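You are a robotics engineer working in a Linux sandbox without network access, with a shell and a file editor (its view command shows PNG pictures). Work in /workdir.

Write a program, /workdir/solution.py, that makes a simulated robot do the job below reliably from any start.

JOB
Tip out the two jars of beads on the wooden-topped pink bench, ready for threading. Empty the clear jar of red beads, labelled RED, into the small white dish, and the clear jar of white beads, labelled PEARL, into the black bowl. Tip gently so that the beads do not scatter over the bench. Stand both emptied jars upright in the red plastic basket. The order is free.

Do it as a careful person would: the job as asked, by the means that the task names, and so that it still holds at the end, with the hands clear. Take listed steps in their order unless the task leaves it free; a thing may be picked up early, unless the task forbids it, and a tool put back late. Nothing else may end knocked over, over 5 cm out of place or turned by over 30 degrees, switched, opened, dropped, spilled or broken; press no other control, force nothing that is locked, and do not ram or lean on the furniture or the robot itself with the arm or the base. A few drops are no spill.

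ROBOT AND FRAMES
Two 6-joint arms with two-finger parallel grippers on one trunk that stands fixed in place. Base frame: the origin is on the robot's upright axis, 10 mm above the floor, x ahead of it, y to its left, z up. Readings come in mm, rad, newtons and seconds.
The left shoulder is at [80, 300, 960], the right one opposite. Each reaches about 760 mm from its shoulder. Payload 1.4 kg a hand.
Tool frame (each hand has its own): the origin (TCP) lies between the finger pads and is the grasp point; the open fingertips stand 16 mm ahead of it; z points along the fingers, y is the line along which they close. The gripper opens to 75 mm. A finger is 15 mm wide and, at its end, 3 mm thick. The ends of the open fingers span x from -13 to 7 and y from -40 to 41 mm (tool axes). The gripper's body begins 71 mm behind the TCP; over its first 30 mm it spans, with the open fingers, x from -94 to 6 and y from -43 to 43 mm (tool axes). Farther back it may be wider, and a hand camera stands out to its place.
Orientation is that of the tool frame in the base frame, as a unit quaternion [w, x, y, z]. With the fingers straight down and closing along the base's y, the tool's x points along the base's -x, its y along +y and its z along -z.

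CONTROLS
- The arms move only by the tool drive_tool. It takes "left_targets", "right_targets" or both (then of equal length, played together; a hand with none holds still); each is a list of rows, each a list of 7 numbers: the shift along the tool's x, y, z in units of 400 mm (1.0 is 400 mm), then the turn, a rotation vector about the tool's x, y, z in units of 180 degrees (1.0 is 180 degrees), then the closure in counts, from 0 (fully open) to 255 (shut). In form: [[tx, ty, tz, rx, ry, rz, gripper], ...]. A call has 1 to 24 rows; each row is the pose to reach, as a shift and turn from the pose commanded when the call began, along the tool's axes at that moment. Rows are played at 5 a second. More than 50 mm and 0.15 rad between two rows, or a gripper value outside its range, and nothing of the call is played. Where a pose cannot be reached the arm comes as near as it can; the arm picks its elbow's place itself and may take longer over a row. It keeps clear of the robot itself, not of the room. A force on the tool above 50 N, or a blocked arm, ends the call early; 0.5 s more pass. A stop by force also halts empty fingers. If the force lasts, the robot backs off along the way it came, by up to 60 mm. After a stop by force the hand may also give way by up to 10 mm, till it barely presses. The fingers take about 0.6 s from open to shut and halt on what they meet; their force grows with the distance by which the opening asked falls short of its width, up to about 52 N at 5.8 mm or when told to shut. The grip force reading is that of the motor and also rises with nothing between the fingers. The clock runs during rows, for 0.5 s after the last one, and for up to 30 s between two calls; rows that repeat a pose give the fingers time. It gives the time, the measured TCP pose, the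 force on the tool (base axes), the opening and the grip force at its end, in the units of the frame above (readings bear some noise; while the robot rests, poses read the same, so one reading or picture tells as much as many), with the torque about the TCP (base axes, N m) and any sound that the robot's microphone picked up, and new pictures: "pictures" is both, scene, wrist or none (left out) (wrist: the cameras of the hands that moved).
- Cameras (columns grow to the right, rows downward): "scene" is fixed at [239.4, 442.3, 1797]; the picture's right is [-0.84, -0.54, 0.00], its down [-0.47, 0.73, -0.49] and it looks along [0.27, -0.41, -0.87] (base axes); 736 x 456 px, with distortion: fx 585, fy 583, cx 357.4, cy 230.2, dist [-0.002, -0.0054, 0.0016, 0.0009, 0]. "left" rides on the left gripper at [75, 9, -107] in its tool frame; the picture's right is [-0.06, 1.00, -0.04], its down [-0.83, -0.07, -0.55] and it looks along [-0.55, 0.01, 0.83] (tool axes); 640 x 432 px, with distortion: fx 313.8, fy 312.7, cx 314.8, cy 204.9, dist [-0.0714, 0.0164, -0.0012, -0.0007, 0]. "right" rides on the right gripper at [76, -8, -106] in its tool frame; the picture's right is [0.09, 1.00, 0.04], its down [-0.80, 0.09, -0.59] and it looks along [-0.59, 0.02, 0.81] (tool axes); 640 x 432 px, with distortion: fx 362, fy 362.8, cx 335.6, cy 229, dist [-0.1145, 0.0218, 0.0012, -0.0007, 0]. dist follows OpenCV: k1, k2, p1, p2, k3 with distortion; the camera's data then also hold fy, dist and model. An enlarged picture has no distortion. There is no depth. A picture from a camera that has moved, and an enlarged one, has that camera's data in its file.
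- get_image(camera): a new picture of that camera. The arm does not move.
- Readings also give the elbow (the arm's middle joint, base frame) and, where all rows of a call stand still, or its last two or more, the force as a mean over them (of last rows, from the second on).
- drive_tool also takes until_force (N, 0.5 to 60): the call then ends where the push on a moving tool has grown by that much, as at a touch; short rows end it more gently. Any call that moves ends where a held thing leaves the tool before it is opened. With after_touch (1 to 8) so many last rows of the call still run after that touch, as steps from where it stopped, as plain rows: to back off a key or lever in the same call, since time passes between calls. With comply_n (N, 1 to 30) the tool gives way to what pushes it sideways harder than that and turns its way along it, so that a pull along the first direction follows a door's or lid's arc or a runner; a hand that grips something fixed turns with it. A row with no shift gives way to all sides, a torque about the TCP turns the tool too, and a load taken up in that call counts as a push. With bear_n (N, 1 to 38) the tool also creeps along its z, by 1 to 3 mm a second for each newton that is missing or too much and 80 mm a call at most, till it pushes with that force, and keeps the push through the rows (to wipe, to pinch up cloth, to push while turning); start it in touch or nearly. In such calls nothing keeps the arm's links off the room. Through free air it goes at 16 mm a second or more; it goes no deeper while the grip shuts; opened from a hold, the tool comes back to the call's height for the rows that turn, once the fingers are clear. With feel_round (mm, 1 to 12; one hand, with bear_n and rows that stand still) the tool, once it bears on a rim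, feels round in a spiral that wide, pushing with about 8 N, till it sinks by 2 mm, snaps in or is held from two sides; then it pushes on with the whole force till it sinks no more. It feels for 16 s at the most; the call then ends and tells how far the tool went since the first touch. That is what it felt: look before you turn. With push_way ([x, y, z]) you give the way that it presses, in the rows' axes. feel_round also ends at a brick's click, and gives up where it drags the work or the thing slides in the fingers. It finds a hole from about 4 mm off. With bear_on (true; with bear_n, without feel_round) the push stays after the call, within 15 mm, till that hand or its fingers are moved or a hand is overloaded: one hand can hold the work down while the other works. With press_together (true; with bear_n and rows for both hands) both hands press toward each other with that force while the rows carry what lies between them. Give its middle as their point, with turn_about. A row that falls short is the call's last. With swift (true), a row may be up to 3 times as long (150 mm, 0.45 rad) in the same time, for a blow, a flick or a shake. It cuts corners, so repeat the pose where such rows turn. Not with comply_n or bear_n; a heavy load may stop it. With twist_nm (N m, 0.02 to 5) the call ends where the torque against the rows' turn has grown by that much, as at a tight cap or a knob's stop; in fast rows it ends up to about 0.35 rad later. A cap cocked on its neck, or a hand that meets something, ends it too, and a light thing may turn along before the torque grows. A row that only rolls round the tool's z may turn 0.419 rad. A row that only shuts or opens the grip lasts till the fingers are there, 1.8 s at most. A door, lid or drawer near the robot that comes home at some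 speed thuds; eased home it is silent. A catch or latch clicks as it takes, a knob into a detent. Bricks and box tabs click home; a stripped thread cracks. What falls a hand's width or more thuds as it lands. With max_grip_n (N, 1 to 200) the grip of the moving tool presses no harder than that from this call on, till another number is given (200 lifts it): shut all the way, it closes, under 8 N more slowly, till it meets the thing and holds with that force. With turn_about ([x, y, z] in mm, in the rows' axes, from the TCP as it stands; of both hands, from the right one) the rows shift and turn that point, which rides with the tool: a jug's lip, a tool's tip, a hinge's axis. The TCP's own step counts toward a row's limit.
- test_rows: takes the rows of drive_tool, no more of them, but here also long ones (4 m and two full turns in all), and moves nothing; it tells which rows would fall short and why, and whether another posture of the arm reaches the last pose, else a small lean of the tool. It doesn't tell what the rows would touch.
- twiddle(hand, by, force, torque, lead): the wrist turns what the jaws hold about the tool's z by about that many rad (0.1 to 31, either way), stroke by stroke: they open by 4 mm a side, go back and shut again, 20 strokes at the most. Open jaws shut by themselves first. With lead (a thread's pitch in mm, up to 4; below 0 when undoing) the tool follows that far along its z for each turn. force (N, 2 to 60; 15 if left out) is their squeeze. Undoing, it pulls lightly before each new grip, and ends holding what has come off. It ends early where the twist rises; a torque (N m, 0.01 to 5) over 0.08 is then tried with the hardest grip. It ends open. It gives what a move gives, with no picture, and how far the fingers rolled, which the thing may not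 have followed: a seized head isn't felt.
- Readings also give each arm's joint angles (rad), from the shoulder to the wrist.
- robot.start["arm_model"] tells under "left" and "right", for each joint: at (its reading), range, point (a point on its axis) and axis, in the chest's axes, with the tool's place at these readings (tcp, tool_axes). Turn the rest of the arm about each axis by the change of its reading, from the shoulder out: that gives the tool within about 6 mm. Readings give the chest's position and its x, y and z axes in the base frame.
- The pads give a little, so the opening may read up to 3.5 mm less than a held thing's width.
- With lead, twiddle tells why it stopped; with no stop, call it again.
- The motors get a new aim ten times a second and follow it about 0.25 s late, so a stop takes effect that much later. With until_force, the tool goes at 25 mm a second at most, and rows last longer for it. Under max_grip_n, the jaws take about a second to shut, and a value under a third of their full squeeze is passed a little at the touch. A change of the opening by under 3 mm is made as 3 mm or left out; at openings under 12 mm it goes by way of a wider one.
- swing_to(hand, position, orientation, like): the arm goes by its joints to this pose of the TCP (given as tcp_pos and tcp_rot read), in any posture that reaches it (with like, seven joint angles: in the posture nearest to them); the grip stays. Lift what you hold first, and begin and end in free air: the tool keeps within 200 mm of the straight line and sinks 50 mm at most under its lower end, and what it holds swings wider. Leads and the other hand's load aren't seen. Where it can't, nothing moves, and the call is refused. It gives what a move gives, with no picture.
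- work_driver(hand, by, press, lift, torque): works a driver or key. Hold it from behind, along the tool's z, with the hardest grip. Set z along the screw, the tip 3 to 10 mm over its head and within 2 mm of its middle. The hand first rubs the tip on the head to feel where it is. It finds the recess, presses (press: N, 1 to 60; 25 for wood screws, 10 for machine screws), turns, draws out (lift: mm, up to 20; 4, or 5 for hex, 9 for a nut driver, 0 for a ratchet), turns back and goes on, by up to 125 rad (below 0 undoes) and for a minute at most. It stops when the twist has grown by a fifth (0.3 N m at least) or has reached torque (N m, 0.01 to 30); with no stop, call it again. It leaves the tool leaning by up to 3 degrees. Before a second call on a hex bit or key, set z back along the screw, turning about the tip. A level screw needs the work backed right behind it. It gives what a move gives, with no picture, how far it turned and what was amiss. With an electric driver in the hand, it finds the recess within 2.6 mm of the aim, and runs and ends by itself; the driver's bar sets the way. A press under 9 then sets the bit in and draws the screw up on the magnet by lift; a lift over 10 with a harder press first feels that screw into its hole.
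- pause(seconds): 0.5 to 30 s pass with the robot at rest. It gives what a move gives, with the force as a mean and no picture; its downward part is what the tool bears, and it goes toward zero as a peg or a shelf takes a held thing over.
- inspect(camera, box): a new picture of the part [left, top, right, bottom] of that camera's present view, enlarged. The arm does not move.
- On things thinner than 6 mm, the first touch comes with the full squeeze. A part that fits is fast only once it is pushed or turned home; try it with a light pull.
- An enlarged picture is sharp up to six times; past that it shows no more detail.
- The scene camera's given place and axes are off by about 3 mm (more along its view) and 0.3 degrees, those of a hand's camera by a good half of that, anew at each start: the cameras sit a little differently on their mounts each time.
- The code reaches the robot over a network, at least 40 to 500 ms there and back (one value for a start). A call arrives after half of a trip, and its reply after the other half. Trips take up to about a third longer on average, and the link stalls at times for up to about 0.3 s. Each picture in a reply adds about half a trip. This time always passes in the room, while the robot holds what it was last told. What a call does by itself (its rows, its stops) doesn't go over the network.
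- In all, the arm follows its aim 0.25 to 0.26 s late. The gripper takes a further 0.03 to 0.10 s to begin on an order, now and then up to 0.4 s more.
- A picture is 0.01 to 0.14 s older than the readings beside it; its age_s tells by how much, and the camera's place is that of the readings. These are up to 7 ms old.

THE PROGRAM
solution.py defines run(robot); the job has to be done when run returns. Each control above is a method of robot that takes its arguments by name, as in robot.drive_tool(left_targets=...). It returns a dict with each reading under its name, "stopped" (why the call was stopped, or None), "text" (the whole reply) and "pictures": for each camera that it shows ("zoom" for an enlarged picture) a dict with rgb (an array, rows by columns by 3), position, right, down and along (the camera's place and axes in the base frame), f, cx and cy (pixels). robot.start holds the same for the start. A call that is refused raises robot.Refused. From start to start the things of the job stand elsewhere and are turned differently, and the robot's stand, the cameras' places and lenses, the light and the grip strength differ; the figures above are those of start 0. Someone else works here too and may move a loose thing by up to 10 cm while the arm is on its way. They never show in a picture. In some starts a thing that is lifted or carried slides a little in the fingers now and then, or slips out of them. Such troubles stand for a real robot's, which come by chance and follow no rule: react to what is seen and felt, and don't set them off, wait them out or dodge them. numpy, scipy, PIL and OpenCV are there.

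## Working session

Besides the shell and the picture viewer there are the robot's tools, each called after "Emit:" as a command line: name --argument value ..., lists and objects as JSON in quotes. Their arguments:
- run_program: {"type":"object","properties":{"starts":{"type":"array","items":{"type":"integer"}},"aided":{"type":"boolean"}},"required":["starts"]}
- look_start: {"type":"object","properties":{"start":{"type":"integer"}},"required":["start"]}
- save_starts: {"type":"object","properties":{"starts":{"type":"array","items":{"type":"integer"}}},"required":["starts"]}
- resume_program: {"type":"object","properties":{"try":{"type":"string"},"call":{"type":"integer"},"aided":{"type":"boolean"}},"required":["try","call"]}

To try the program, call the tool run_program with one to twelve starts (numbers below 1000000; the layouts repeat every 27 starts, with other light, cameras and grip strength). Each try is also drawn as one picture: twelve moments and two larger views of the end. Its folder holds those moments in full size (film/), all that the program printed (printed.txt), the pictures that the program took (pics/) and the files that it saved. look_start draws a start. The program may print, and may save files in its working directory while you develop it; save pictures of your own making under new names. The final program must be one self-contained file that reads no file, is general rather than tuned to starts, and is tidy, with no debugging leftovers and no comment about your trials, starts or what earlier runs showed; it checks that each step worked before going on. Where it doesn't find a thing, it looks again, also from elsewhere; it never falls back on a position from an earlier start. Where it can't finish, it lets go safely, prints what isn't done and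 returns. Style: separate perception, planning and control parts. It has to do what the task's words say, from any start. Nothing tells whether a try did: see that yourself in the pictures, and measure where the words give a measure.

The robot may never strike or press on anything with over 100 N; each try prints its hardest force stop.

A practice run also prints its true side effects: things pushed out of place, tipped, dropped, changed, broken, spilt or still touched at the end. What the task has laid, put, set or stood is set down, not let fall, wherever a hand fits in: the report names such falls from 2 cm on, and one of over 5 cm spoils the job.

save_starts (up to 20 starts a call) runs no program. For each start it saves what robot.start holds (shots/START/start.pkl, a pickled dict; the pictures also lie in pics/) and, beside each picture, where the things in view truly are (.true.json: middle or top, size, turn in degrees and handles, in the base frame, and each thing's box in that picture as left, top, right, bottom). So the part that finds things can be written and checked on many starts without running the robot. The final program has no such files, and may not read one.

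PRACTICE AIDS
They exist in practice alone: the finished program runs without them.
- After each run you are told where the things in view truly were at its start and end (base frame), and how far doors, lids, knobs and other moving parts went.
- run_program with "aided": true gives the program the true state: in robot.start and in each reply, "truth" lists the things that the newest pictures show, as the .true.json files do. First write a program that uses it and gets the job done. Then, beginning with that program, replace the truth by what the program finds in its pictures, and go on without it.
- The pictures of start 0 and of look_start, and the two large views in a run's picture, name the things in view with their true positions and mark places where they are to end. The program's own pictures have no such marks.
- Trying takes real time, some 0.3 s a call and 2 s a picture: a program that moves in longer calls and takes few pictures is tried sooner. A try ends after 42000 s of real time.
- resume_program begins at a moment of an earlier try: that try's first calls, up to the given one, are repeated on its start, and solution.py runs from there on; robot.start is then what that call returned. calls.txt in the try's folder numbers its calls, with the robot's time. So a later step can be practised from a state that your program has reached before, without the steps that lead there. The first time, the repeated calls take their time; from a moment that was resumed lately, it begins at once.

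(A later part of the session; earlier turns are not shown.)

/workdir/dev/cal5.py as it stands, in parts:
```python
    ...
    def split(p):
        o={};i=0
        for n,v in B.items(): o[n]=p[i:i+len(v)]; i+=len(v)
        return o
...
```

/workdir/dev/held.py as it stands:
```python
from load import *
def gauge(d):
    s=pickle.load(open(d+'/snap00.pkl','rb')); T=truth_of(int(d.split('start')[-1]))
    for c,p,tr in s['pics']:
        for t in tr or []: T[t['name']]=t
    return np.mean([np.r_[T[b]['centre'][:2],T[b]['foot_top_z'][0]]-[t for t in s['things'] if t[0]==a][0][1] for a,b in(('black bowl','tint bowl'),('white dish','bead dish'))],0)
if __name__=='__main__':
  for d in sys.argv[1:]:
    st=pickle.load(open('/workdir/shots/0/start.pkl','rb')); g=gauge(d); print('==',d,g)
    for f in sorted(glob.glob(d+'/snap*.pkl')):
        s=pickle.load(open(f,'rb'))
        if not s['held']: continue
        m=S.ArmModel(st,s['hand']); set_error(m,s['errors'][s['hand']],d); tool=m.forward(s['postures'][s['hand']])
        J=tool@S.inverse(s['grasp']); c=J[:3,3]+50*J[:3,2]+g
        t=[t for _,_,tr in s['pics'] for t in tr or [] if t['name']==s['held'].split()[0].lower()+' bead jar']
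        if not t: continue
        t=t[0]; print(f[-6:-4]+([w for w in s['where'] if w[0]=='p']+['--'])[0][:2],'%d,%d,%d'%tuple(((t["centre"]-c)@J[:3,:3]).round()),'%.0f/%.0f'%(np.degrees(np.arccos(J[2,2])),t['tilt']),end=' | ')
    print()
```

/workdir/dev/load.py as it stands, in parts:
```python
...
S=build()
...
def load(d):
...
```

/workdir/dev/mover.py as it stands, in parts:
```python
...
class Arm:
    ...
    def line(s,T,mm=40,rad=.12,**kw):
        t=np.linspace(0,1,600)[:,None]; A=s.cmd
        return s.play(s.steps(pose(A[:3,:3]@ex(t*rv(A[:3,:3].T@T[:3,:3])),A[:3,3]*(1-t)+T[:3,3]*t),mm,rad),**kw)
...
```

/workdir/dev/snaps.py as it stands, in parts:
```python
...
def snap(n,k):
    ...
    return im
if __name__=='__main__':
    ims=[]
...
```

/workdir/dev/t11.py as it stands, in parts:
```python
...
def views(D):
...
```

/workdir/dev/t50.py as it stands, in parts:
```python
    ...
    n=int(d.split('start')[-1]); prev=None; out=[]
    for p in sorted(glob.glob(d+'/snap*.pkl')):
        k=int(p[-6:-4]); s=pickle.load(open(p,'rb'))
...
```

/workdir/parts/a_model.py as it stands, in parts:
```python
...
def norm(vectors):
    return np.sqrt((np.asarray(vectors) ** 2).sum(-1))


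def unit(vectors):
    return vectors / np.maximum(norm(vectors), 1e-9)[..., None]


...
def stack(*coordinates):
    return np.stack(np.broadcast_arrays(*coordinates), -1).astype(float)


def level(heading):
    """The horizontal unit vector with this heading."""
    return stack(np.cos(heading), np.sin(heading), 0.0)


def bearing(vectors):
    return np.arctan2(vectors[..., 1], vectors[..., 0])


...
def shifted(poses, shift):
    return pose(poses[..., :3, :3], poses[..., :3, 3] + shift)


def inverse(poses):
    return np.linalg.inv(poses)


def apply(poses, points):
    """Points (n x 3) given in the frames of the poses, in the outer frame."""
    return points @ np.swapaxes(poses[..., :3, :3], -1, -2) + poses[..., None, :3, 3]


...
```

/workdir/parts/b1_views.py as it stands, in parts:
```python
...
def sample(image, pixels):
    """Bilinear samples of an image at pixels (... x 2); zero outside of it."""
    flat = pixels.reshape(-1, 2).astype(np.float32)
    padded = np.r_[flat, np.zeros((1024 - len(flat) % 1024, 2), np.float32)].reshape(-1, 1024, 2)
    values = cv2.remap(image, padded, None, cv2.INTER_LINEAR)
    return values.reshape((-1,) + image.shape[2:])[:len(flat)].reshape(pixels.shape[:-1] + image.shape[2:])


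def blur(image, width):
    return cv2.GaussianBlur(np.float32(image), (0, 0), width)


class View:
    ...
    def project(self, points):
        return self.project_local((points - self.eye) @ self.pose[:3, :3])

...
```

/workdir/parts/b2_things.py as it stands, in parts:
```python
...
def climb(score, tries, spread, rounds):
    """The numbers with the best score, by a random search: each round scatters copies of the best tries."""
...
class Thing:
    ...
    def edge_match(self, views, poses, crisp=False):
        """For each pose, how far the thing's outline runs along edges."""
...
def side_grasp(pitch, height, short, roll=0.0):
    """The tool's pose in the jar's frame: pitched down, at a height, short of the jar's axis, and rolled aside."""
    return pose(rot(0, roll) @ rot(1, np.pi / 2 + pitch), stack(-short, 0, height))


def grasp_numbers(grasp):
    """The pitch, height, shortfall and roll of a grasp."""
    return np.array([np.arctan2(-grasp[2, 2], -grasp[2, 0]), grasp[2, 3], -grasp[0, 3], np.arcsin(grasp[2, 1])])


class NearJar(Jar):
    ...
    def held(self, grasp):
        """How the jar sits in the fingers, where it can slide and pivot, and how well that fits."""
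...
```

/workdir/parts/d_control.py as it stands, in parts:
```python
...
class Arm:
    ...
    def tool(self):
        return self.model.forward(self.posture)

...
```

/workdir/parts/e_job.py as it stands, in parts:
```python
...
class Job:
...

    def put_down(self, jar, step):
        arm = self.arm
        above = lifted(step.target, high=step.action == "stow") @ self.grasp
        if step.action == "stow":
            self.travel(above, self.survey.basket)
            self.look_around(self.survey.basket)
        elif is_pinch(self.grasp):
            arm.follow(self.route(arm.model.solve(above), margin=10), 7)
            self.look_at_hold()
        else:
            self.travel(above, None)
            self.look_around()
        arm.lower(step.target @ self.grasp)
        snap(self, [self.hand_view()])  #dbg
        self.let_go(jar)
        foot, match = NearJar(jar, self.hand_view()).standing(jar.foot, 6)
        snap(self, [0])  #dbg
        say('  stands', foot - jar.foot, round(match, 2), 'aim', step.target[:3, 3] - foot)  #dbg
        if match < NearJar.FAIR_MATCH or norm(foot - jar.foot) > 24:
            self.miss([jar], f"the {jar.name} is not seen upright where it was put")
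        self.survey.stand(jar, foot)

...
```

Emit:
run_program --starts '[276,277,278,279,282,283]' --aided true

```text
start 276: the program ran to its end; ended at 449 s after 203 calls; force stops 0; side effects: none; picture: runs/018_start276/film.png
truly, at the start (base frame, mm): red bead jar middle [689.0, 180.0, 906.0], turned 119.0 degrees; bead dish middle [574.0, 109.0, 876.0], turned -137.0 degrees; narrow red basket top [439.0, -254.0, 860.0], turned 4.0 degrees; pearl bead jar middle [734.0, 53.0, 906.0], turned 114.0 degrees; tint bowl middle [405.0, 182.0, 883.0], turned 6.0 degrees; plastic basket middle [439.0, -254.0, 886.0], turned 4.0 degrees; bead spoon middle [576.0, 262.0, 863.0], turned -151.0 degrees; lace roll middle [486.0, -466.0, 870.0], turned -165.0 degrees; spool winder switch middle [652.0, -207.0, 908.0], slid to -0.0 (shut 0.0, open 2.0); empty spool middle [540.0, -567.0, 884.0], turned -171.0 degrees; thread spool winder middle [691.0, -148.0, 957.0], turned -84.0 degrees; lace bench second upper drawer middle [539.0, -372.0, 590.0], slid to 0.0 (shut 0.0, open 340.0); lace meter zero key middle [627.0, -549.0, 918.0], slid to -0.0 (shut 0.0, open 2.0); spool winder spindle middle [726.0, -195.0, 916.0], turned to -0.0 degrees (shut 0.0, open 360.0)
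truly, at the end (base frame, mm): red bead jar middle [415.0, -297.0, 910.0], turned 77.0 degrees; bead dish middle [551.0, 136.0, 876.0], turned -137.0 degrees; narrow red basket top [439.0, -254.0, 860.0], turned 4.0 degrees; pearl bead jar middle [467.0, -179.0, 910.0], turned 63.0 degrees; tint bowl middle [405.0, 182.0, 883.0], turned 6.0 degrees; plastic basket middle [439.0, -254.0, 886.0], turned 4.0 degrees; lace roll middle [486.0, -466.0, 870.0], turned -165.0 degrees; bead spoon middle [576.0, 262.0, 863.0], turned -151.0 degrees; broad bangle middle [110.0, 656.0, 865.0], turned -174.0 degrees
truly, parts that move: spool winder switch slides from 0 (shut) to 2 (open) mm: -0 at the start, -0 to -0 on the way, -0 at the end; lace bench second upper drawer slides from 0 (shut) to 340 (open) mm: 0 at the start, 0 to 0 on the way, 0 at the end; lace meter zero key slides from 0 (shut) to 2 (open) mm: -0 at the start, -0 to -0 on the way, -0 at the end; spool winder spindle turns from 0 (shut) to 360 (open) degrees: -0 at the start, -0 to -0 on the way, -0 at the end; orange sequins drawer slides from 0 (shut) to 115 (open) mm: -0 at the start, -0 to -0 on the way, -0 at the end; rose sequins drawer slides from 0 (shut) to 115 (open) mm: 0 at the start, 0 to 0 on the way, 0 at the end; gold beads drawer slides from 0 (shut) to 115 (open) mm: 0 at the start, 0 to 0 on the way, 0 at the end; silver sequins drawer slides from 0 (shut) to 115 (open) mm: 0 at the start, 0 to 0 on the way, 0 at the end
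Planning anew: something on the bench has been moved.
Planning anew: something on the bench has been moved.

start 277: the program ran to its end; ended at 520 s after 246 calls; force stops 0; side effects: none; picture: runs/018_start277/film.png
truly, at the start (base frame, mm): red bead jar middle [758.0, 148.0, 897.0], turned -154.0 degrees; bead dish middle [396.0, 139.0, 868.0], turned -148.0 degrees; narrow red basket top [442.0, -258.0, 851.0], turned -161.0 degrees; pearl bead jar middle [642.0, -13.0, 897.0], turned 145.0 degrees; tint bowl middle [515.0, 7.0, 875.0], turned -99.0 degrees; plastic basket middle [442.0, -258.0, 877.0], turned -161.0 degrees; lace roll middle [434.0, -492.0, 861.0], turned 151.0 degrees; spool winder switch middle [609.0, -278.0, 899.0], slid to -0.0 (shut 0.0, open 2.0); bead spoon middle [571.0, 129.0, 855.0], turned 133.0 degrees; thread spool winder middle [654.0, -222.0, 949.0], turned -89.0 degrees; empty spool middle [435.0, -575.0, 877.0], turned 121.0 degrees; spool winder spindle middle [684.0, -272.0, 908.0], turned to -0.0 degrees (shut 0.0, open 360.0); lace bench second upper drawer middle [482.0, -432.0, 581.0], slid to 0.0 (shut 0.0, open 340.0); empty spool middle [414.0, -656.0, 877.0], turned -179.0 degrees; card core middle [405.0, -726.0, 874.0], turned -179.0 degrees; thread spool winder cord middle [843.0, -267.0, 868.0]
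truly, at the end (base frame, mm): red bead jar middle [457.0, -311.0, 901.0], turned 59.0 degrees; bead dish middle [378.0, 175.0, 868.0], turned -147.0 degrees; narrow red basket top [442.0, -258.0, 851.0], turned -161.0 degrees; pearl bead jar middle [390.0, -203.0, 901.0], turned 128.0 degrees; tint bowl middle [515.0, 7.0, 875.0], turned -99.0 degrees; plastic basket middle [442.0, -258.0, 877.0], turned -161.0 degrees; lace roll middle [434.0, -492.0, 861.0], turned 151.0 degrees; empty spool middle [435.0, -575.0, 877.0], turned 121.0 degrees; bead spoon middle [571.0, 129.0, 855.0], turned 133.0 degrees
truly, parts that move: spool winder switch slides from 0 (shut) to 2 (open) mm: -0 at the start, -0 to -0 on the way, -0 at the end; spool winder spindle turns from 0 (shut) to 360 (open) degrees: -0 at the start, -0 to -0 on the way, -0 at the end; lace bench second upper drawer slides from 0 (shut) to 340 (open) mm: 0 at the start, 0 to 0 on the way, 0 at the end; white sequins drawer slides from 0 (shut) to 115 (open) mm: 0 at the start, 0 to 0 on the way, 0 at the end; black sequins drawer slides from 0 (shut) to 115 (open) mm: 0 at the start, 0 to 0 on the way, 0 at the end; purple sequins drawer slides from 0 (shut) to 115 (open) mm: 0 at the start, 0 to 0 on the way, 0 at the end; orange sequins drawer slides from 0 (shut) to 115 (open) mm: 0 at the start, 0 to 0 on the way, 0 at the end; gold sequins drawer slides from 0 (shut) to 115 (open) mm: 0 at the start, 0 to 0 on the way, 0 at the end
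Planning anew: something on the bench has been moved.
Planning anew: something on the bench has been moved.
Planning anew: the PEARL jar has slid in the fingers.
Planning anew: the PEARL jar has slid in the fingers.

start 278: the program ran to its end; ended at 486 s after 212 calls; force stops 0; side effects: none; picture: runs/018_start278/film.png
truly, at the start (base frame, mm): red bead jar middle [742.0, 107.0, 907.0], turned -1.0 degrees; bead dish middle [424.0, 128.0, 877.0], turned -113.0 degrees; narrow red basket top [473.0, -228.0, 861.0], turned -17.0 degrees; pearl bead jar middle [717.0, -71.0, 907.0], turned 84.0 degrees; tint bowl middle [533.0, 11.0, 885.0], turned -27.0 degrees; plastic basket middle [473.0, -228.0, 887.0], turned -17.0 degrees; lace roll middle [393.0, -480.0, 873.0], turned -136.0 degrees; bead spoon middle [584.0, 95.0, 864.0], turned 146.0 degrees; spool winder switch middle [619.0, -329.0, 909.0], slid to -0.0 (shut 0.0, open 2.0); empty spool middle [367.0, -627.0, 884.0], turned 162.0 degrees; thread spool winder middle [667.0, -277.0, 959.0], turned -93.0 degrees; lace bench second upper drawer middle [480.0, -473.0, 591.0], slid to 0.0 (shut 0.0, open 340.0); spool winder spindle middle [694.0, -329.0, 918.0], turned to -0.0 degrees (shut 0.0, open 360.0); empty spool middle [397.0, -692.0, 884.0], turned 177.0 degrees; lace meter zero key middle [539.0, -662.0, 919.0], slid to -0.0 (shut 0.0, open 2.0)
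truly, at the end (base frame, mm): red bead jar middle [424.0, -281.0, 911.0], turned -28.0 degrees; bead dish middle [424.0, 128.0, 877.0], turned -113.0 degrees; pearl bead jar middle [469.0, -161.0, 911.0], turned 87.0 degrees; tint bowl middle [533.0, 11.0, 885.0], turned -27.0 degrees; lace roll middle [393.0, -480.0, 873.0], turned -136.0 degrees; plastic basket middle [469.0, -240.0, 887.0], turned -19.0 degrees; empty spool middle [367.0, -627.0, 884.0], turned 162.0 degrees
truly, parts that move: spool winder switch slides from 0 (shut) to 2 (open) mm: -0 at the start, -0 to -0 on the way, -0 at the end; lace bench second upper drawer slides from 0 (shut) to 340 (open) mm: 0 at the start, 0 to 0 on the way, 0 at the end; spool winder spindle turns from 0 (shut) to 360 (open) degrees: -0 at the start, -0 to -0 on the way, -0 at the end; lace meter zero key slides from 0 (shut) to 2 (open) mm: -0 at the start, -0 to -0 on the way, -0 at the end; green sequins drawer slides from 0 (shut) to 115 (open) mm: 0 at the start, 0 to 0 on the way, 0 at the end; teal sequins drawer slides from 0 (shut) to 115 (open) mm: 0 at the start, 0 to 0 on the way, 0 at the end; maroon sequins drawer slides from 0 (shut) to 115 (open) mm: 0 at the start, 0 to 0 on the way, 0 at the end; red sequins drawer slides from 0 (shut) to 115 (open) mm: 0 at the start, 0 to 0 on the way, 0 at the end
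Planning anew: something on the bench has been moved.
Planning anew: something on the bench has been moved.

start 279: the program ran to its end; ended at 579 s after 250 calls; force stops 0; side effects: none; picture: runs/018_start279/film.png
truly, at the start (base frame, mm): red bead jar middle [614.0, 55.0, 907.0], turned 139.0 degrees; bead dish middle [418.0, 240.0, 877.0], turned 120.0 degrees; narrow red basket top [463.0, -176.0, 861.0], turned 178.0 degrees; pearl bead jar middle [816.0, 161.0, 907.0], turned -12.0 degrees; tint bowl middle [506.0, 72.0, 884.0], turned -68.0 degrees; lace roll middle [451.0, -421.0, 870.0], turned -166.0 degrees; plastic basket middle [463.0, -176.0, 887.0], turned 178.0 degrees; bead spoon middle [613.0, 216.0, 864.0], turned 155.0 degrees; empty spool middle [476.0, -542.0, 885.0], turned -125.0 degrees; spool winder switch middle [635.0, -214.0, 909.0], slid to -0.0 (shut 0.0, open 2.0); empty spool middle [426.0, -584.0, 885.0], turned 179.0 degrees; thread spool winder middle [682.0, -160.0, 958.0], turned -91.0 degrees; lace bench second upper drawer middle [502.0, -363.0, 591.0], slid to 0.0 (shut 0.0, open 340.0); spool winder spindle middle [710.0, -211.0, 917.0], turned to -0.0 degrees (shut 0.0, open 360.0); card core middle [414.0, -654.0, 885.0], turned 179.0 degrees; winder spindle middle [675.0, -620.0, 883.0], turned to 0.0 degrees (shut 0.0, open 360.0)
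truly, at the end (base frame, mm): red bead jar middle [464.0, -120.0, 911.0], turned 128.0 degrees; bead dish middle [418.0, 240.0, 877.0], turned 120.0 degrees; narrow red basket top [463.0, -176.0, 861.0], turned 178.0 degrees; pearl bead jar middle [429.0, -248.0, 911.0], turned -21.0 degrees; tint bowl middle [506.0, 72.0, 884.0], turned -68.0 degrees; lace roll middle [451.0, -421.0, 870.0], turned -166.0 degrees; plastic basket middle [463.0, -176.0, 887.0], turned 178.0 degrees; empty spool middle [426.0, -584.0, 885.0], turned 179.0 degrees; empty spool middle [476.0, -542.0, 885.0], turned -125.0 degrees; bead spoon middle [613.0, 216.0, 864.0], turned 155.0 degrees
truly, parts that move: spool winder switch slides from 0 (shut) to 2 (open) mm: -0 at the start, -0 to -0 on the way, -0 at the end; lace bench second upper drawer slides from 0 (shut) to 340 (open) mm: 0 at the start, 0 to 0 on the way, 0 at the end; spool winder spindle turns from 0 (shut) to 360 (open) degrees: -0 at the start, -0 to -0 on the way, -0 at the end; winder spindle turns from 0 (shut) to 360 (open) degrees: 0 at the start, 0 to 0 on the way, 0 at the end; orange sequins drawer slides from 0 (shut) to 115 (open) mm: 0 at the start, 0 to 0 on the way, 0 at the end; white sequins drawer slides from 0 (shut) to 115 (open) mm: 0 at the start, 0 to 0 on the way, 0 at the end; rose sequins drawer slides from 0 (shut) to 115 (open) mm: 0 at the start, 0 to 0 on the way, 0 at the end; purple sequins drawer slides from 0 (shut) to 115 (open) mm: 0 at the start, 0 to 0 on the way, 0 at the end
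Planning anew: the RED jar has been moved.
Planning anew: the PEARL jar is not seen upright where it was put.

start 282: the program ran to its end; ended at 482 s after 215 calls; force stops 0; side effects: none; picture: runs/018_start282/film.png
truly, at the start (base frame, mm): red bead jar middle [686.0, 173.0, 897.0], turned -36.0 degrees; bead dish middle [361.0, 186.0, 867.0], turned -145.0 degrees; narrow red basket top [437.0, -61.0, 851.0], turned 95.0 degrees; pearl bead jar middle [782.0, 292.0, 897.0], turned 133.0 degrees; tint bowl middle [514.0, 167.0, 875.0], turned 86.0 degrees; lace roll middle [454.0, -370.0, 862.0], turned 134.0 degrees; bead spoon middle [555.0, 294.0, 854.0], turned 173.0 degrees; empty spool middle [473.0, -522.0, 875.0], turned -174.0 degrees; plastic basket middle [437.0, -61.0, 877.0], turned 95.0 degrees; spool winder switch middle [636.0, -177.0, 899.0], slid to -0.0 (shut 0.0, open 2.0); lace meter zero key middle [614.0, -519.0, 909.0], slid to -0.0 (shut 0.0, open 2.0); lace bench second upper drawer middle [524.0, -343.0, 581.0], slid to 0.0 (shut 0.0, open 340.0); thread spool winder middle [675.0, -117.0, 948.0], turned -84.0 degrees; spool winder spindle middle [710.0, -164.0, 908.0], turned to -0.0 degrees (shut 0.0, open 360.0); card core middle [477.0, -642.0, 875.0], turned -174.0 degrees; winder spindle middle [731.0, -574.0, 874.0], turned to 0.0 degrees (shut 0.0, open 360.0)
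truly, at the end (base frame, mm): red bead jar middle [482.0, -90.0, 901.0], turned -78.0 degrees; bead dish middle [361.0, 186.0, 867.0], turned -145.0 degrees; narrow red basket top [441.0, -92.0, 851.0], turned 96.0 degrees; pearl bead jar middle [371.0, -105.0, 901.0], turned 85.0 degrees; tint bowl middle [532.0, 143.0, 875.0], turned 87.0 degrees; lace roll middle [454.0, -370.0, 862.0], turned 134.0 degrees; plastic basket middle [441.0, -92.0, 877.0], turned 96.0 degrees; bead spoon middle [555.0, 294.0, 854.0], turned 173.0 degrees; empty spool middle [473.0, -522.0, 875.0], turned -174.0 degrees
truly, parts that move: spool winder switch slides from 0 (shut) to 2 (open) mm: -0 at the start, -0 to -0 on the way, -0 at the end; lace meter zero key slides from 0 (shut) to 2 (open) mm: -0 at the start, -0 to -0 on the way, -0 at the end; lace bench second upper drawer slides from 0 (shut) to 340 (open) mm: 0 at the start, 0 to 0 on the way, 0 at the end; spool winder spindle turns from 0 (shut) to 360 (open) degrees: -0 at the start, -0 to -0 on the way, -0 at the end; winder spindle turns from 0 (shut) to 360 (open) degrees: 0 at the start, 0 to 0 on the way, 0 at the end; silver sequins drawer slides from 0 (shut) to 115 (open) mm: 0 at the start, 0 to 0 on the way, 0 at the end; teal sequins drawer slides from 0 (shut) to 115 (open) mm: 0 at the start, 0 to 0 on the way, 0 at the end; green sequins drawer slides from 0 (shut) to 115 (open) mm: -0 at the start, -0 to -0 on the way, -0 at the end
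Planning anew: something on the bench has been moved.
Planning anew: something on the bench has been moved.
Planning anew: something on the bench has been moved.

start 283: the program ran to its end; ended at 738 s after 269 calls; force stops 0; side effects: none; picture: runs/018_start283/film.png
truly, at the start (base frame, mm): red bead jar middle [724.0, 246.0, 901.0], turned -83.0 degrees; bead dish middle [415.0, 88.0, 871.0], turned 170.0 degrees; narrow red basket top [389.0, -123.0, 855.0], turned -178.0 degrees; pearl bead jar middle [604.0, 47.0, 901.0], turned 108.0 degrees; tint bowl middle [385.0, 207.0, 879.0], turned 132.0 degrees; lace roll middle [398.0, -386.0, 866.0], turned 163.0 degrees; empty spool middle [384.0, -485.0, 878.0], turned 132.0 degrees; empty spool middle [419.0, -573.0, 878.0], turned -178.0 degrees; bead spoon middle [591.0, 274.0, 858.0], turned 141.0 degrees; plastic basket middle [389.0, -123.0, 882.0], turned -178.0 degrees; card core middle [411.0, -643.0, 878.0], turned -178.0 degrees; lace meter zero key middle [558.0, -531.0, 913.0], slid to -0.0 (shut 0.0, open 2.0); lace bench second upper drawer middle [483.0, -348.0, 585.0], slid to 0.0 (shut 0.0, open 340.0); spool winder switch middle [608.0, -192.0, 903.0], slid to -0.0 (shut 0.0, open 2.0); thread cone middle [423.0, -733.0, 910.0], turned -178.0 degrees; lace winder crank middle [585.0, -683.0, 883.0], turned to 0.0 degrees (shut 0.0, open 360.0)
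truly, at the end (base frame, mm): red bead jar middle [390.0, -46.0, 905.0], turned 177.0 degrees; bead dish middle [415.0, 88.0, 871.0], turned 170.0 degrees; narrow red basket top [389.0, -123.0, 855.0], turned -178.0 degrees; pearl bead jar middle [395.0, -187.0, 905.0], turned 75.0 degrees; tint bowl middle [385.0, 207.0, 879.0], turned 132.0 degrees; lace roll middle [398.0, -386.0, 866.0], turned 163.0 degrees; empty spool middle [384.0, -485.0, 878.0], turned 132.0 degrees; plastic basket middle [389.0, -123.0, 882.0], turned -178.0 degrees; empty spool middle [419.0, -573.0, 878.0], turned -178.0 degrees; bead spoon middle [591.0, 274.0, 858.0], turned 141.0 degrees; spool winder switch middle [608.0, -192.0, 903.0], slid to -0.0 (shut 0.0, open 2.0); lace meter zero key middle [558.0, -531.0, 913.0], slid to -0.0 (shut 0.0, open 2.0); card core middle [411.0, -643.0, 878.0], turned -178.0 degrees
truly, parts that move: lace meter zero key slides from 0 (shut) to 2 (open) mm: -0 at the start, -0 to -0 on the way, -0 at the end; lace bench second upper drawer slides from 0 (shut) to 340 (open) mm: 0 at the start, 0 to 0 on the way, 0 at the end; spool winder switch slides from 0 (shut) to 2 (open) mm: -0 at the start, -0 to -0 on the way, -0 at the end; lace winder crank turns from 0 (shut) to 360 (open) degrees: 0 at the start, 0 to 0 on the way, 0 at the end; white sequins drawer slides from 0 (shut) to 115 (open) mm: 0 at the start, 0 to 0 on the way, 0 at the end; orange sequins drawer slides from 0 (shut) to 115 (open) mm: 0 at the start, 0 to 0 on the way, 0 at the end; purple sequins drawer slides from 0 (shut) to 115 (open) mm: 0 at the start, 0 to 0 on the way, 0 at the end; rose sequins drawer slides from 0 (shut) to 115 (open) mm: 0 at the start, 0 to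 0 on the way, 0 at the end
Planning anew: something on the bench has been moved.
Planning anew: the black bowl has been moved.
Planning anew: the RED jar has slid in the fingers.
Planning anew: the RED jar has slid in the fingers.
Planning anew: the RED jar has slid in the fingers.
Planning anew: the RED jar is not seen upright where it was put.
```

```bash
cd /workdir; for n in 276 277 278 279 282 283; do echo == $n; grep -e SHOVE -e FAILED -e again -e STEP runs/018_start$n/dbg.txt | cut -c6-75 | sed -e 's/  */ /g' -e 's/ p[0-9]* h.*//' -e 's/STEP //' | tr '\n' '|'; echo; done; for n in 277 283; do echo == $n; grep -B4 -A3 'slid' runs/018_start$n/dbg.txt | grep -e seat -e snap -e STEP | cut -c1-100; done; cd dev; python3 held.py ../runs/018_start277 ../runs/018_start283 | cut -c1-150 | tail -70
```

```text
== 276
40 PEARL jar pick l 0.60|SHOVE PEARL jar [-64.64 -23.43 -0. ]|FAILED something on the bench has been moved| again PEARL jar 0.67 [-61.59 -22.98]|90 PEARL jar pick l 0.34|106 PEARL jar pour l 0.21|125 PEARL jar stow l 0.10|141 RED jar pick l 0.91|157 RED jar pour l 0.62|SHOVE white dish [-28.22 33.12 0. ]|FAILED something on the bench has been moved| again white dish 0.88 [-22.47 27.25]|166 RED jar pour l 0.38|183 RED jar stow l 0.29|NO SHOVE red basket| again RED jar 0.69 [-3.99 3.72]| again PEARL jar 0.73 [-2.94 1.72]|
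== 277
38 RED jar pick l 0.63|SHOVE RED jar [-33.82 -39.11 -0. ]|FAILED something on the bench has been moved| again RED jar 0.74 [-34.45 -39.62]|89 RED jar pick l 0.58|105 RED jar pour l 0.55|SHOVE white dish [-19.62 43.98 0. ]|FAILED something on the bench has been moved| again white dish 0.33 [-17.17 35.63]|116 RED jar pour l 0.49|133 RED jar set down l 0.38|151 RED jar pick r 0.03|169 RED jar stow r 0.02|NO SHOVE red basket|184 PEARL jar pick l 1.06|204 PEARL jar pour l 0.80|FAILED the PEARL jar has slid in the fingers|207 PEARL jar pour l 1.09|FAILED the PEARL jar has slid in the fingers|210 PEARL jar pour l 0.85|226 PEARL jar stow l 0.05| again RED jar 0.84 [-3.43 -3.38]| again PEARL jar 0.84 [-1.42 -5.86]|
== 278
41 RED jar pick l 0.23|SHOVE RED jar [-27.33 14.27 0. ]|FAILED something on the bench has been moved| again RED jar 0.76 [-29.31 15.08]|94 RED jar pick l 0.23|110 RED jar pour l 0.18|NO SHOVE white dish|128 RED jar stow l 0.03|144 PEARL jar pick r 0.93|165 PEARL jar pour r 0.89|185 PEARL jar stow r 0.25|SHOVE red basket [-17.91 -18.04 0. ]|FAILED something on the bench has been moved| again red basket 0.89 [ -5.36 -12.76]|194 PEARL jar stow r 0.18| again RED jar 0.59 [-0.16 -1.5 ]| again PEARL jar 0.6 [-7.47 -7.16]|
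== 279
44 RED jar pick l 0.22|SHOVE RED jar [-13.2 -40.3 -0. ]|FAILED the RED jar has been moved| again RED jar 0.6 [-11.87 -37.54]|94 RED jar pick l 0.22|110 RED jar pour l 0.23|NO SHOVE white dish|129 RED jar stow l 0.02|NO SHOVE red basket|148 PEARL jar pick l 1.62|168 PEARL jar set down l 1.05|182 PEARL jar pick l 0.46|196 PEARL jar pour l 0.37|213 PEARL jar stow l 0.08|FAILED the PEARL jar is not seen upright where it was put| again PEARL jar 0.58 [1.83 1.77]| again RED jar 0.87 [ 3.59 -3.43]| again PEARL jar 0.72 [ 0.68 -6.09]|
== 282
39 RED jar pick l 0.17|SHOVE RED jar [19.32 36.29 0. ]|FAILED something on the bench has been moved| again RED jar 0.72 [18.39 36.43]|90 RED jar pick l 0.15|106 RED jar pour l 0.12|124 RED jar stow l 0.03|142 PEARL jar pick l 0.32|159 PEARL jar pour l 0.21|SHOVE black bowl [ 21.52 -29.86 0. ]|FAILED something on the bench has been moved| again black bowl 0.89 [ 16.18 -22.08]|168 PEARL jar pour l 0.37|186 PEARL jar stow l 0.03|SHOVE red basket [ 2.71 -37.17 0. ]|FAILED something on the bench has been moved| again red basket 0.91 [ 6.1 -32.77]|197 PEARL jar stow l 0.03| again RED jar 0.69 [-2.43 -3.15]| again PEARL jar 0.58 [-0.94 -3.53]|
== 283
41 PEARL jar pick l 0.40|SHOVE PEARL jar [-38.54 3.03 0. ]|FAILED something on the bench has been moved| again PEARL jar 0.63 [-34.67 2.15]|91 PEARL jar pick l 0.40|107 PEARL jar pour l 0.41|NO SHOVE black bowl|FAILED the black bowl has been moved| again black bowl 0.81 [-1.25 0.53]|120 PEARL jar pour l 0.40|137 PEARL jar stow l 0.14|155 RED jar pick l 2.97|172 RED jar pour l 2.17|189 RED jar stow l 0.60|NO SHOVE red basket|FAILED the RED jar has slid in the fingers|192 RED jar set down l 0.34|FAILED the RED jar has slid in the fingers|198 RED jar stow l 0.61|FAILED the RED jar has slid in the fingers|201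 RED jar set down l 0.33|FAILED the RED jar is not seen upright where it was put| again RED jar 0.62 [-37.23 32.94]|234 RED jar pick l 0.01|251 RED jar stow l 0.01| again RED jar 0.83 [-1.74 -2.99]| again PEARL jar 0.53 [ 2.37 -0.81]|
== 277
1097   seat [ 1.52 -8.53 -1.82 -0.22] 0.27 70.1
1100   snap 35 206
1108 STEP 207 PEARL jar pour l 1.09 p20 h79 s-1 [240.  36.][]
1123   seat [-1.28  8.6   1.33  0.3 ] 0.27 70.1
1125   snap 36 209
1134 STEP 210 PEARL jar pour l 0.85 p19 h88 s1 [240.  36.][]
1161   seat [ 1.29  1.58 -2.44 -1.41] 0.29 70.1
== 283
1395   seat [-0.39 29.5   5.69 -0.06] 0.34 69.9
1399   snap 33 191
1407 STEP 192 RED jar set down l 0.34 p14 h108 s5 r593 y-24 @635,157
1428   seat [-0.55  1.29 -0.51 -0.19] 0.23 69.9
1432   snap 34 194
1442   seat [  1.66 -31.08  -4.63   0.01] 0.25 69.9
1446   snap 35 197
1455 STEP 198 RED jar stow l 0.61 p15 h78 s-0 r527 y-60 @424,-82
1489   seat [ 9.48 21.19 19.67 -0.54] 0.3 69.9
1494   snap 36 200
1503 STEP 201 RED jar set down l 0.33 p24 h99 s20 r593 y-24 @635,157
1557   seat [-0.77 -5.21 16.47  0.68] 0.22 69.9
== ../runs/018_start277 [-0.72  0.43  0.58]
03pi -2,0,5 2/1 | 04pu -3,0,3 1/1 | 05pu -4,1,2 0/2 | 12pi 0,1,5 1/1 | 13po -1,0,1 41/41 | 14-- -4,2,-2 0/1 | 15po -2,2,-2 45/45 | 16po -2,0,-3 45/45 
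== ../runs/018_start283 [-3.23 -0.28  1.65]
03pi 2,1,3 1/0 | 04pu 3,2,3 1/1 | 05pu 3,2,2 1/0 | 12pi 2,1,2 1/0 | 13po 3,1,0 43/43 | 14po 3,-1,-2 46/46 | 15po 3,-2,-1 74/75 | 16-- 0,2,-6 1/2 | 17p
```

```bash
cd /workdir/dev && python3 snaps.py 3 0.8 283:32 283:33 283:34 283:35 283:36 283:37 277:34 277:35 214:26
```

```text
(no output)
```

View /workdir/dev/v.png

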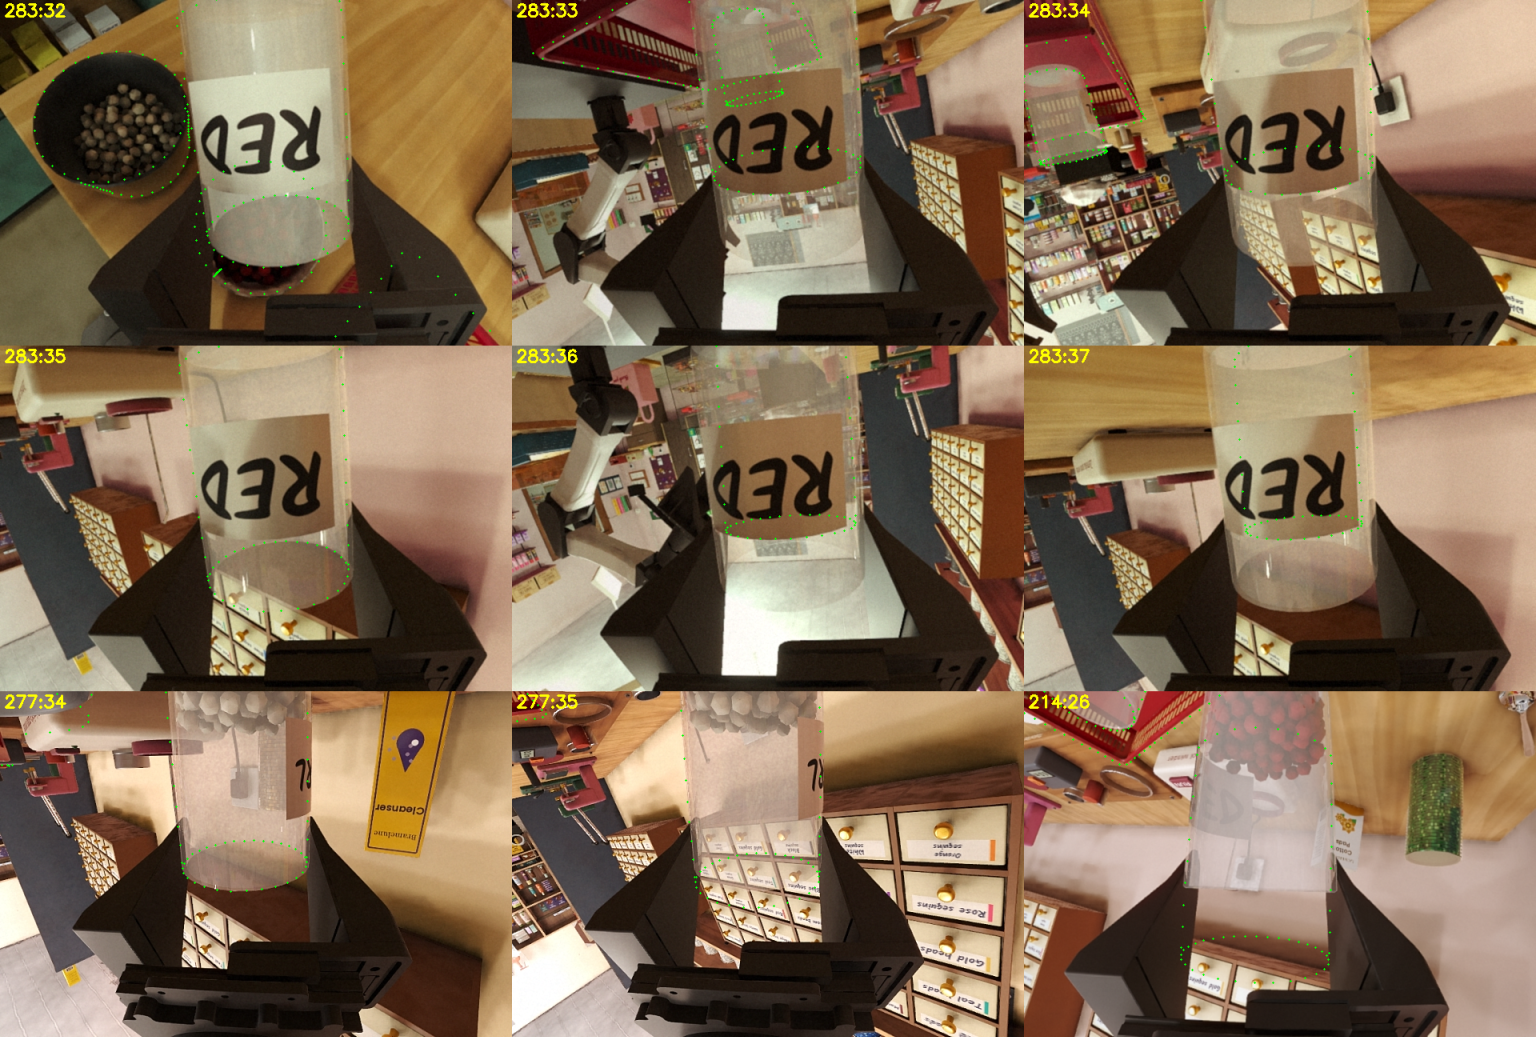

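```bash
cd /workdir/dev && cat > t51.py <<'E'
# cache all in-hand pictures
from snaps import *
C=[]
for d in sorted(glob.glob('/workdir/runs/01[4-8]_start*')):
    n=int(d.split('start')[-1]); hold=0
    for p in sorted(glob.glob(d+'/snap*.pkl')):
        k=int(p[-6:-4]); s=pickle.load(open(p,'rb'))
        if not s['held']: hold=k; continue
        if not any(c!='scene' for c,_,_ in s['pics']) or s['where'][-1]=='put_down': continue
        C.append((n,k,hold,s['held'],S.grasp_numbers(s['grasp'])))
pickle.dump(C,open('holds2.pkl','wb')); print(len(C))
import itertools
rows=[];hs=np.arange(10,108,.5)
for (n,hold,name),G in itertools.groupby(C,key=lambda c:(c[0],c[2],c[3])):
    G=list(G)[:4]; acc=0
    for c in G:
        o=snap(n,c[1]); v=o.views[-1]; J=v.tool@S.inverse(o.grasp); r,t,H=o.held.size.value
        a=np.pi+np.linspace(-1.2,1.2,30); z=hs*H/100
        P=(r-t*(1-z/H))[:,None,None]*S.level(a)+z[:,None,None]*S.UP
        px=v.project(S.apply(J,P.reshape(-1,3))); x,y=S.unit(v.project(S.apply(J,(P+S.level(a+np.pi/2)).reshape(-1,3)))-px).T
        acc=acc+((S.sample(v.crisp_edges,px)*S.stack(x*x-y*y,2*x*y)).sum(-1)).reshape(len(hs),-1).mean(1)/len(G)
    rows.append((name,n,acc))
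rows.sort(key=lambda r:r[:2])
im=np.uint8(np.clip(np.array([r[2] for r in rows])*400,0,255)); im=cv2.cvtColor(cv2.resize(im,None,fx=5,fy=9,interpolation=0),cv2.COLOR_GRAY2BGR)
for i,r in enumerate(rows): cv2.putText(im,'%s%d'%(r[0][0],r[1]),(0,9*i+8),0,.3,(0,255,255),1)
for h in range(20,101,10): cv2.line(im,((h-10)*10+2,0),((h-10)*10+2,12),(0,0,255),1); cv2.putText(im,str(h),((h-10)*10+4,12),0,.4,(0,0,255),1)
cv2.imwrite('v.png',im)
E
python3 t51.py
```

```text
476
```

View /workdir/dev/v.png

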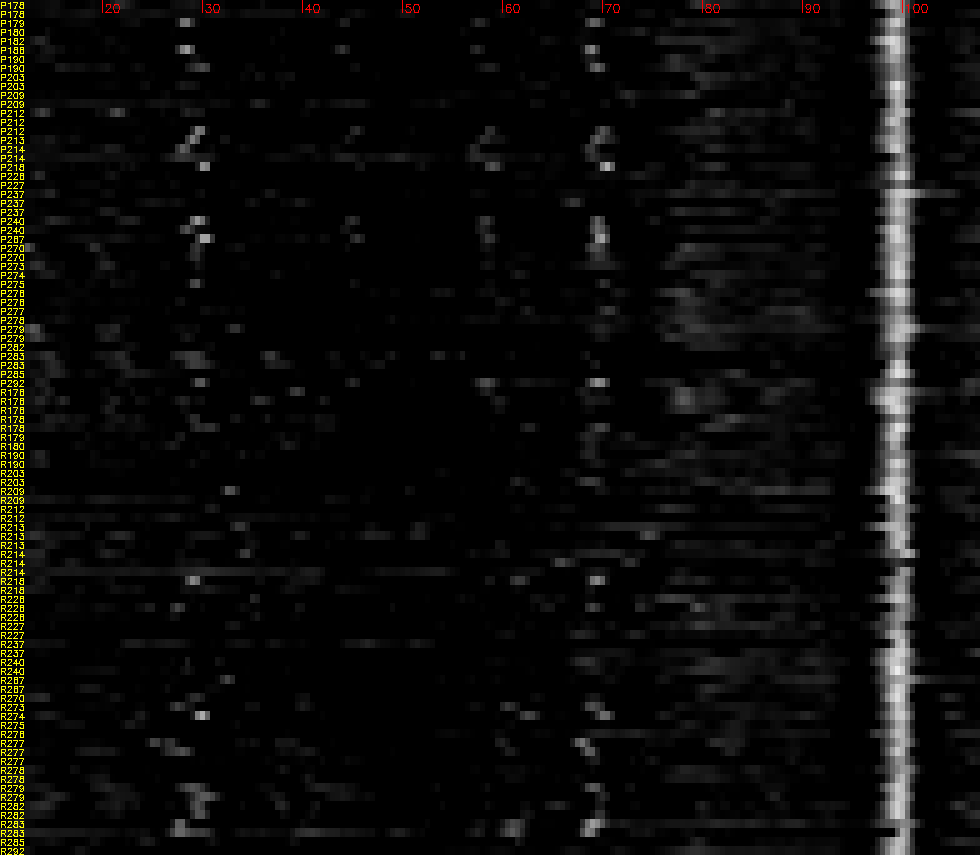

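```bash
cd /workdir/dev && cat > t52.py <<'E'
from snaps import *
import os
D=S.DEG
C=pickle.load(open('holds2.pkl','rb')); T={(c[0],c[1]):c[4] for c in C}
for k in (20,21): T[273,k]=T[273,19]
for k in (33,34,36,37): T[283,k]=T[283,32]
T[277,35]=T[277,34]
for k in range(26,32): T[214,k]=np.array([33*D,96,-1,0])
SP=np.array([6*D,9,7,4*D,1.5])
class Lab(S.NearJar):
    N=24; ARC=np.pi
    def outline(s,eyes):
        base=super().outline(eyes); r,t,H=s.size.value
        sh=np.repeat([.3,.7],s.N); a=S.bearing(eyes)[...,None]+np.tile(np.linspace(-s.ARC,s.ARC,s.N),2)
        return np.concatenate([base,[(r-t*(1-sh))[:,None]*S.level(a)+(sh*H)[:,None]*S.UP,S.level(a+np.pi/2)]],-2)
class Lab2(Lab): N=24; ARC=1.3
def scorer(o,var):
    v=o.views[-1]; v.__dict__.pop('crisp_edges',None); e=v.crisp_edges
    if 'c' in var: v.crisp_edges=e*(1.3-1.3*S.blur(S.norm(v.edges),8))[...,None]
    if 'd' in var: v.crisp_edges=e*(1.8*(1-S.blur(S.norm(v.edges),10))**2)[...,None]
    J=(Lab if 'l' in var else Lab2 if 'n' in var else S.NearJar)(o.held,v); k=208/160 if isinstance(J,Lab) else 1
    return lambda s:k*J.edge_match([v],v.tool@S.inverse(S.shifted(S.side_grasp(*s[:,:4].T),S.stack(0,s[:,4],0))),crisp=True)
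R=((12,.3,60),(15,.15,20),(20,.08,6),(30,.04,1))
def test(o,t,var):
    f=scorer(o,var); t=np.r_[t,0]
    far=lambda s:np.any(np.abs(s-t)[:,:3]>[8*D,8,9],1)
    a=S.climb(lambda s:f(s)-far(s),[t],SP,((600,.3,60),)+R)
    g=np.tile(t,(5,1)); g[1:,1]=65,77,89,100
    b=S.climb(lambda s:f(s)-~far(s),g,SP,((1500,1,200),)+R)
    return f(a[None])[0],f(b[None])[0],a-t,b-t
if __name__=='__main__':
    part=int(sys.argv[1]); keys=list(T)
    if sys.argv[2]!='b':
        B={**pickle.load(open('m_b0.pkl','rb')),**pickle.load(open('m_b1.pkl','rb'))}; keys=sorted(B,key=lambda k:B[k][0]-B[k][1])[:90]
    out={v:{} for v in sys.argv[2:]}
    for key in keys[part::2]:
        o=snap(*key)
        for var in out: out[var][key]=test(o,T[key],var)
    for var in out: pickle.dump(out[var],open('m_%s%d.pkl'%(var,part),'wb'))
E
cat > t53.py <<'E'
import pickle,sys,numpy as np
np.set_printoptions(suppress=True,precision=3,linewidth=200)
L=lambda v:{**pickle.load(open('m_%s0.pkl'%v,'rb')),**pickle.load(open('m_%s1.pkl'%v,'rb'))}
for v in sys.argv[1:]:
    B=L(v); K=sorted(B,key=lambda k:B[k][0]-B[k][1]); m=np.array([B[k][0]-B[k][1] for k in K])
    print(v,len(m),'below',[(m<x).sum() for x in(-.03,-.02,-.01,0,.01,.02,.03)],'true',np.percentile([B[k][0] for k in K],[0,10,50]))
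    print('  ',' '.join('%d:%d %.3f(%.0f,%.0f,%.0f)'%(*k,B[k][0]-B[k][1],B[k][3][0]*57,*B[k][3][1:3]) for k in K[:10]))
E
export OMP_NUM_THREADS=1; time (python3 t52.py 0 b & python3 t52.py 1 b; wait); python3 t53.py b
```

```text
b 477 below [np.int64(7), np.int64(9), np.int64(14), np.int64(17), np.int64(29), np.int64(42), np.int64(60)] true [0.181 0.254 0.332]
   283:36 -0.099(10,22,17) 283:33 -0.084(-1,30,7) 218:9 -0.046(1,28,4) 277:35 -0.044(14,21,4) 278:31 -0.040(21,19,5) 273:20 -0.032(-2,-18,-1) 277:28 -0.030(7,-25,-6) 203:37 -0.029(-2,-16,-0) 283:29 -0.025(-0,30,4) 277:27 -0.019(14,-7,7)
real	2m11.398s
user	4m16.535s
sys	0m2.353s
```

```bash
cd /workdir/dev && sed -i 's/\[(m<x).sum() for/[int((m<x).sum()) for/' t53.py; export OMP_NUM_THREADS=1; time (python3 t52.py 0 l n c d lc ld & python3 t52.py 1 l n c d lc ld; wait); python3 t53.py l n c d lc ld
```

```text
l 90 below [5, 5, 9, 15, 23, 30, 40] true [0.192 0.229 0.273]
   203:37 -0.102(8,31,-4) 283:33 -0.085(-0,30,6) 283:36 -0.046(9,21,20) 277:27 -0.041(15,-8,-0) 277:28 -0.034(8,-25,-4) 283:29 -0.019(1,29,2) 209:30 -0.015(0,31,4) 277:19 -0.013(-4,32,5) 277:35 -0.012(14,21,4) 283:22 -0.008(5,19,-0)
n 90 below [4, 5, 11, 12, 18, 26, 35] true [0.211 0.236 0.315]
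   203:37 -0.068(3,-37,5) 227:26 -0.036(3,8,-4) 278:31 -0.033(1,-46,3) 285:20 -0.030(-9,-14,9) 209:30 -0.025(6,33,-0) 277:28 -0.018(6,-25,-6) 276:3 -0.016(-11,6,-1) 277:26 -0.015(0,-27,-13) 277:27 -0.012(14,-7,1) 212:39 -0.012(3,12,4)
c 90 below [12, 16, 24, 34, 39, 60, 74] true [0.125 0.147 0.18 ]
   203:37 -0.100(8,31,-4) 275:20 -0.083(9,26,6) 277:35 -0.077(14,21,4) 283:36 -0.071(10,21,19) 278:31 -0.066(21,19,5) 218:9 -0.058(1,28,3) 212:39 -0.057(3,12,3) 283:33 -0.048(-2,29,9) 277:19 -0.044(6,27,3) 273:20 -0.042(-0,28,16)
d 90 below [17, 26, 34, 46, 61, 72, 79] true [0.099 0.112 0.145]
   203:37 -0.137(8,31,-5) 212:39 -0.094(3,12,4) 277:35 -0.091(15,21,3) 275:20 -0.088(7,27,0) 277:19 -0.074(6,27,4) 218:9 -0.063(1,28,3) 278:31 -0.062(21,19,4) 209:30 -0.057(-0,32,6) 283:36 -0.050(10,21,19) 285:20 -0.044(7,20,0)
lc 90 below [6, 6, 10, 16, 27, 42, 50] true [0.145 0.164 0.197]
   277:35 -0.051(15,21,4) 283:33 -0.043(-1,30,5) 277:19 -0.040(6,28,-1) 212:39 -0.037(3,12,3) 209:30 -0.035(0,31,5) 275:20 -0.031(9,26,3) 283:35 -0.015(-1,30,3) 227:26 -0.013(5,35,-1) 277:26 -0.012(2,3,-14) 274:8 -0.010(0,27,8)
ld 90 below [7, 9, 12, 27, 37, 52, 65] true [0.119 0.135 0.167]
   203:37 -0.067(8,31,-4) 277:35 -0.063(15,21,3) 212:39 -0.063(3,12,3) 275:20 -0.058(9,26,4) 209:30 -0.047(0,31,4) 227:26 -0.038(-3,31,6) 277:19 -0.032(5,28,2) 277:26 -0.028(1,3,-12) 283:35 -0.021(-1,30,4) 283:33 -0.012(-0,30,5)
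real	3m8.735s
user	6m5.938s
sys	0m3.805s
```

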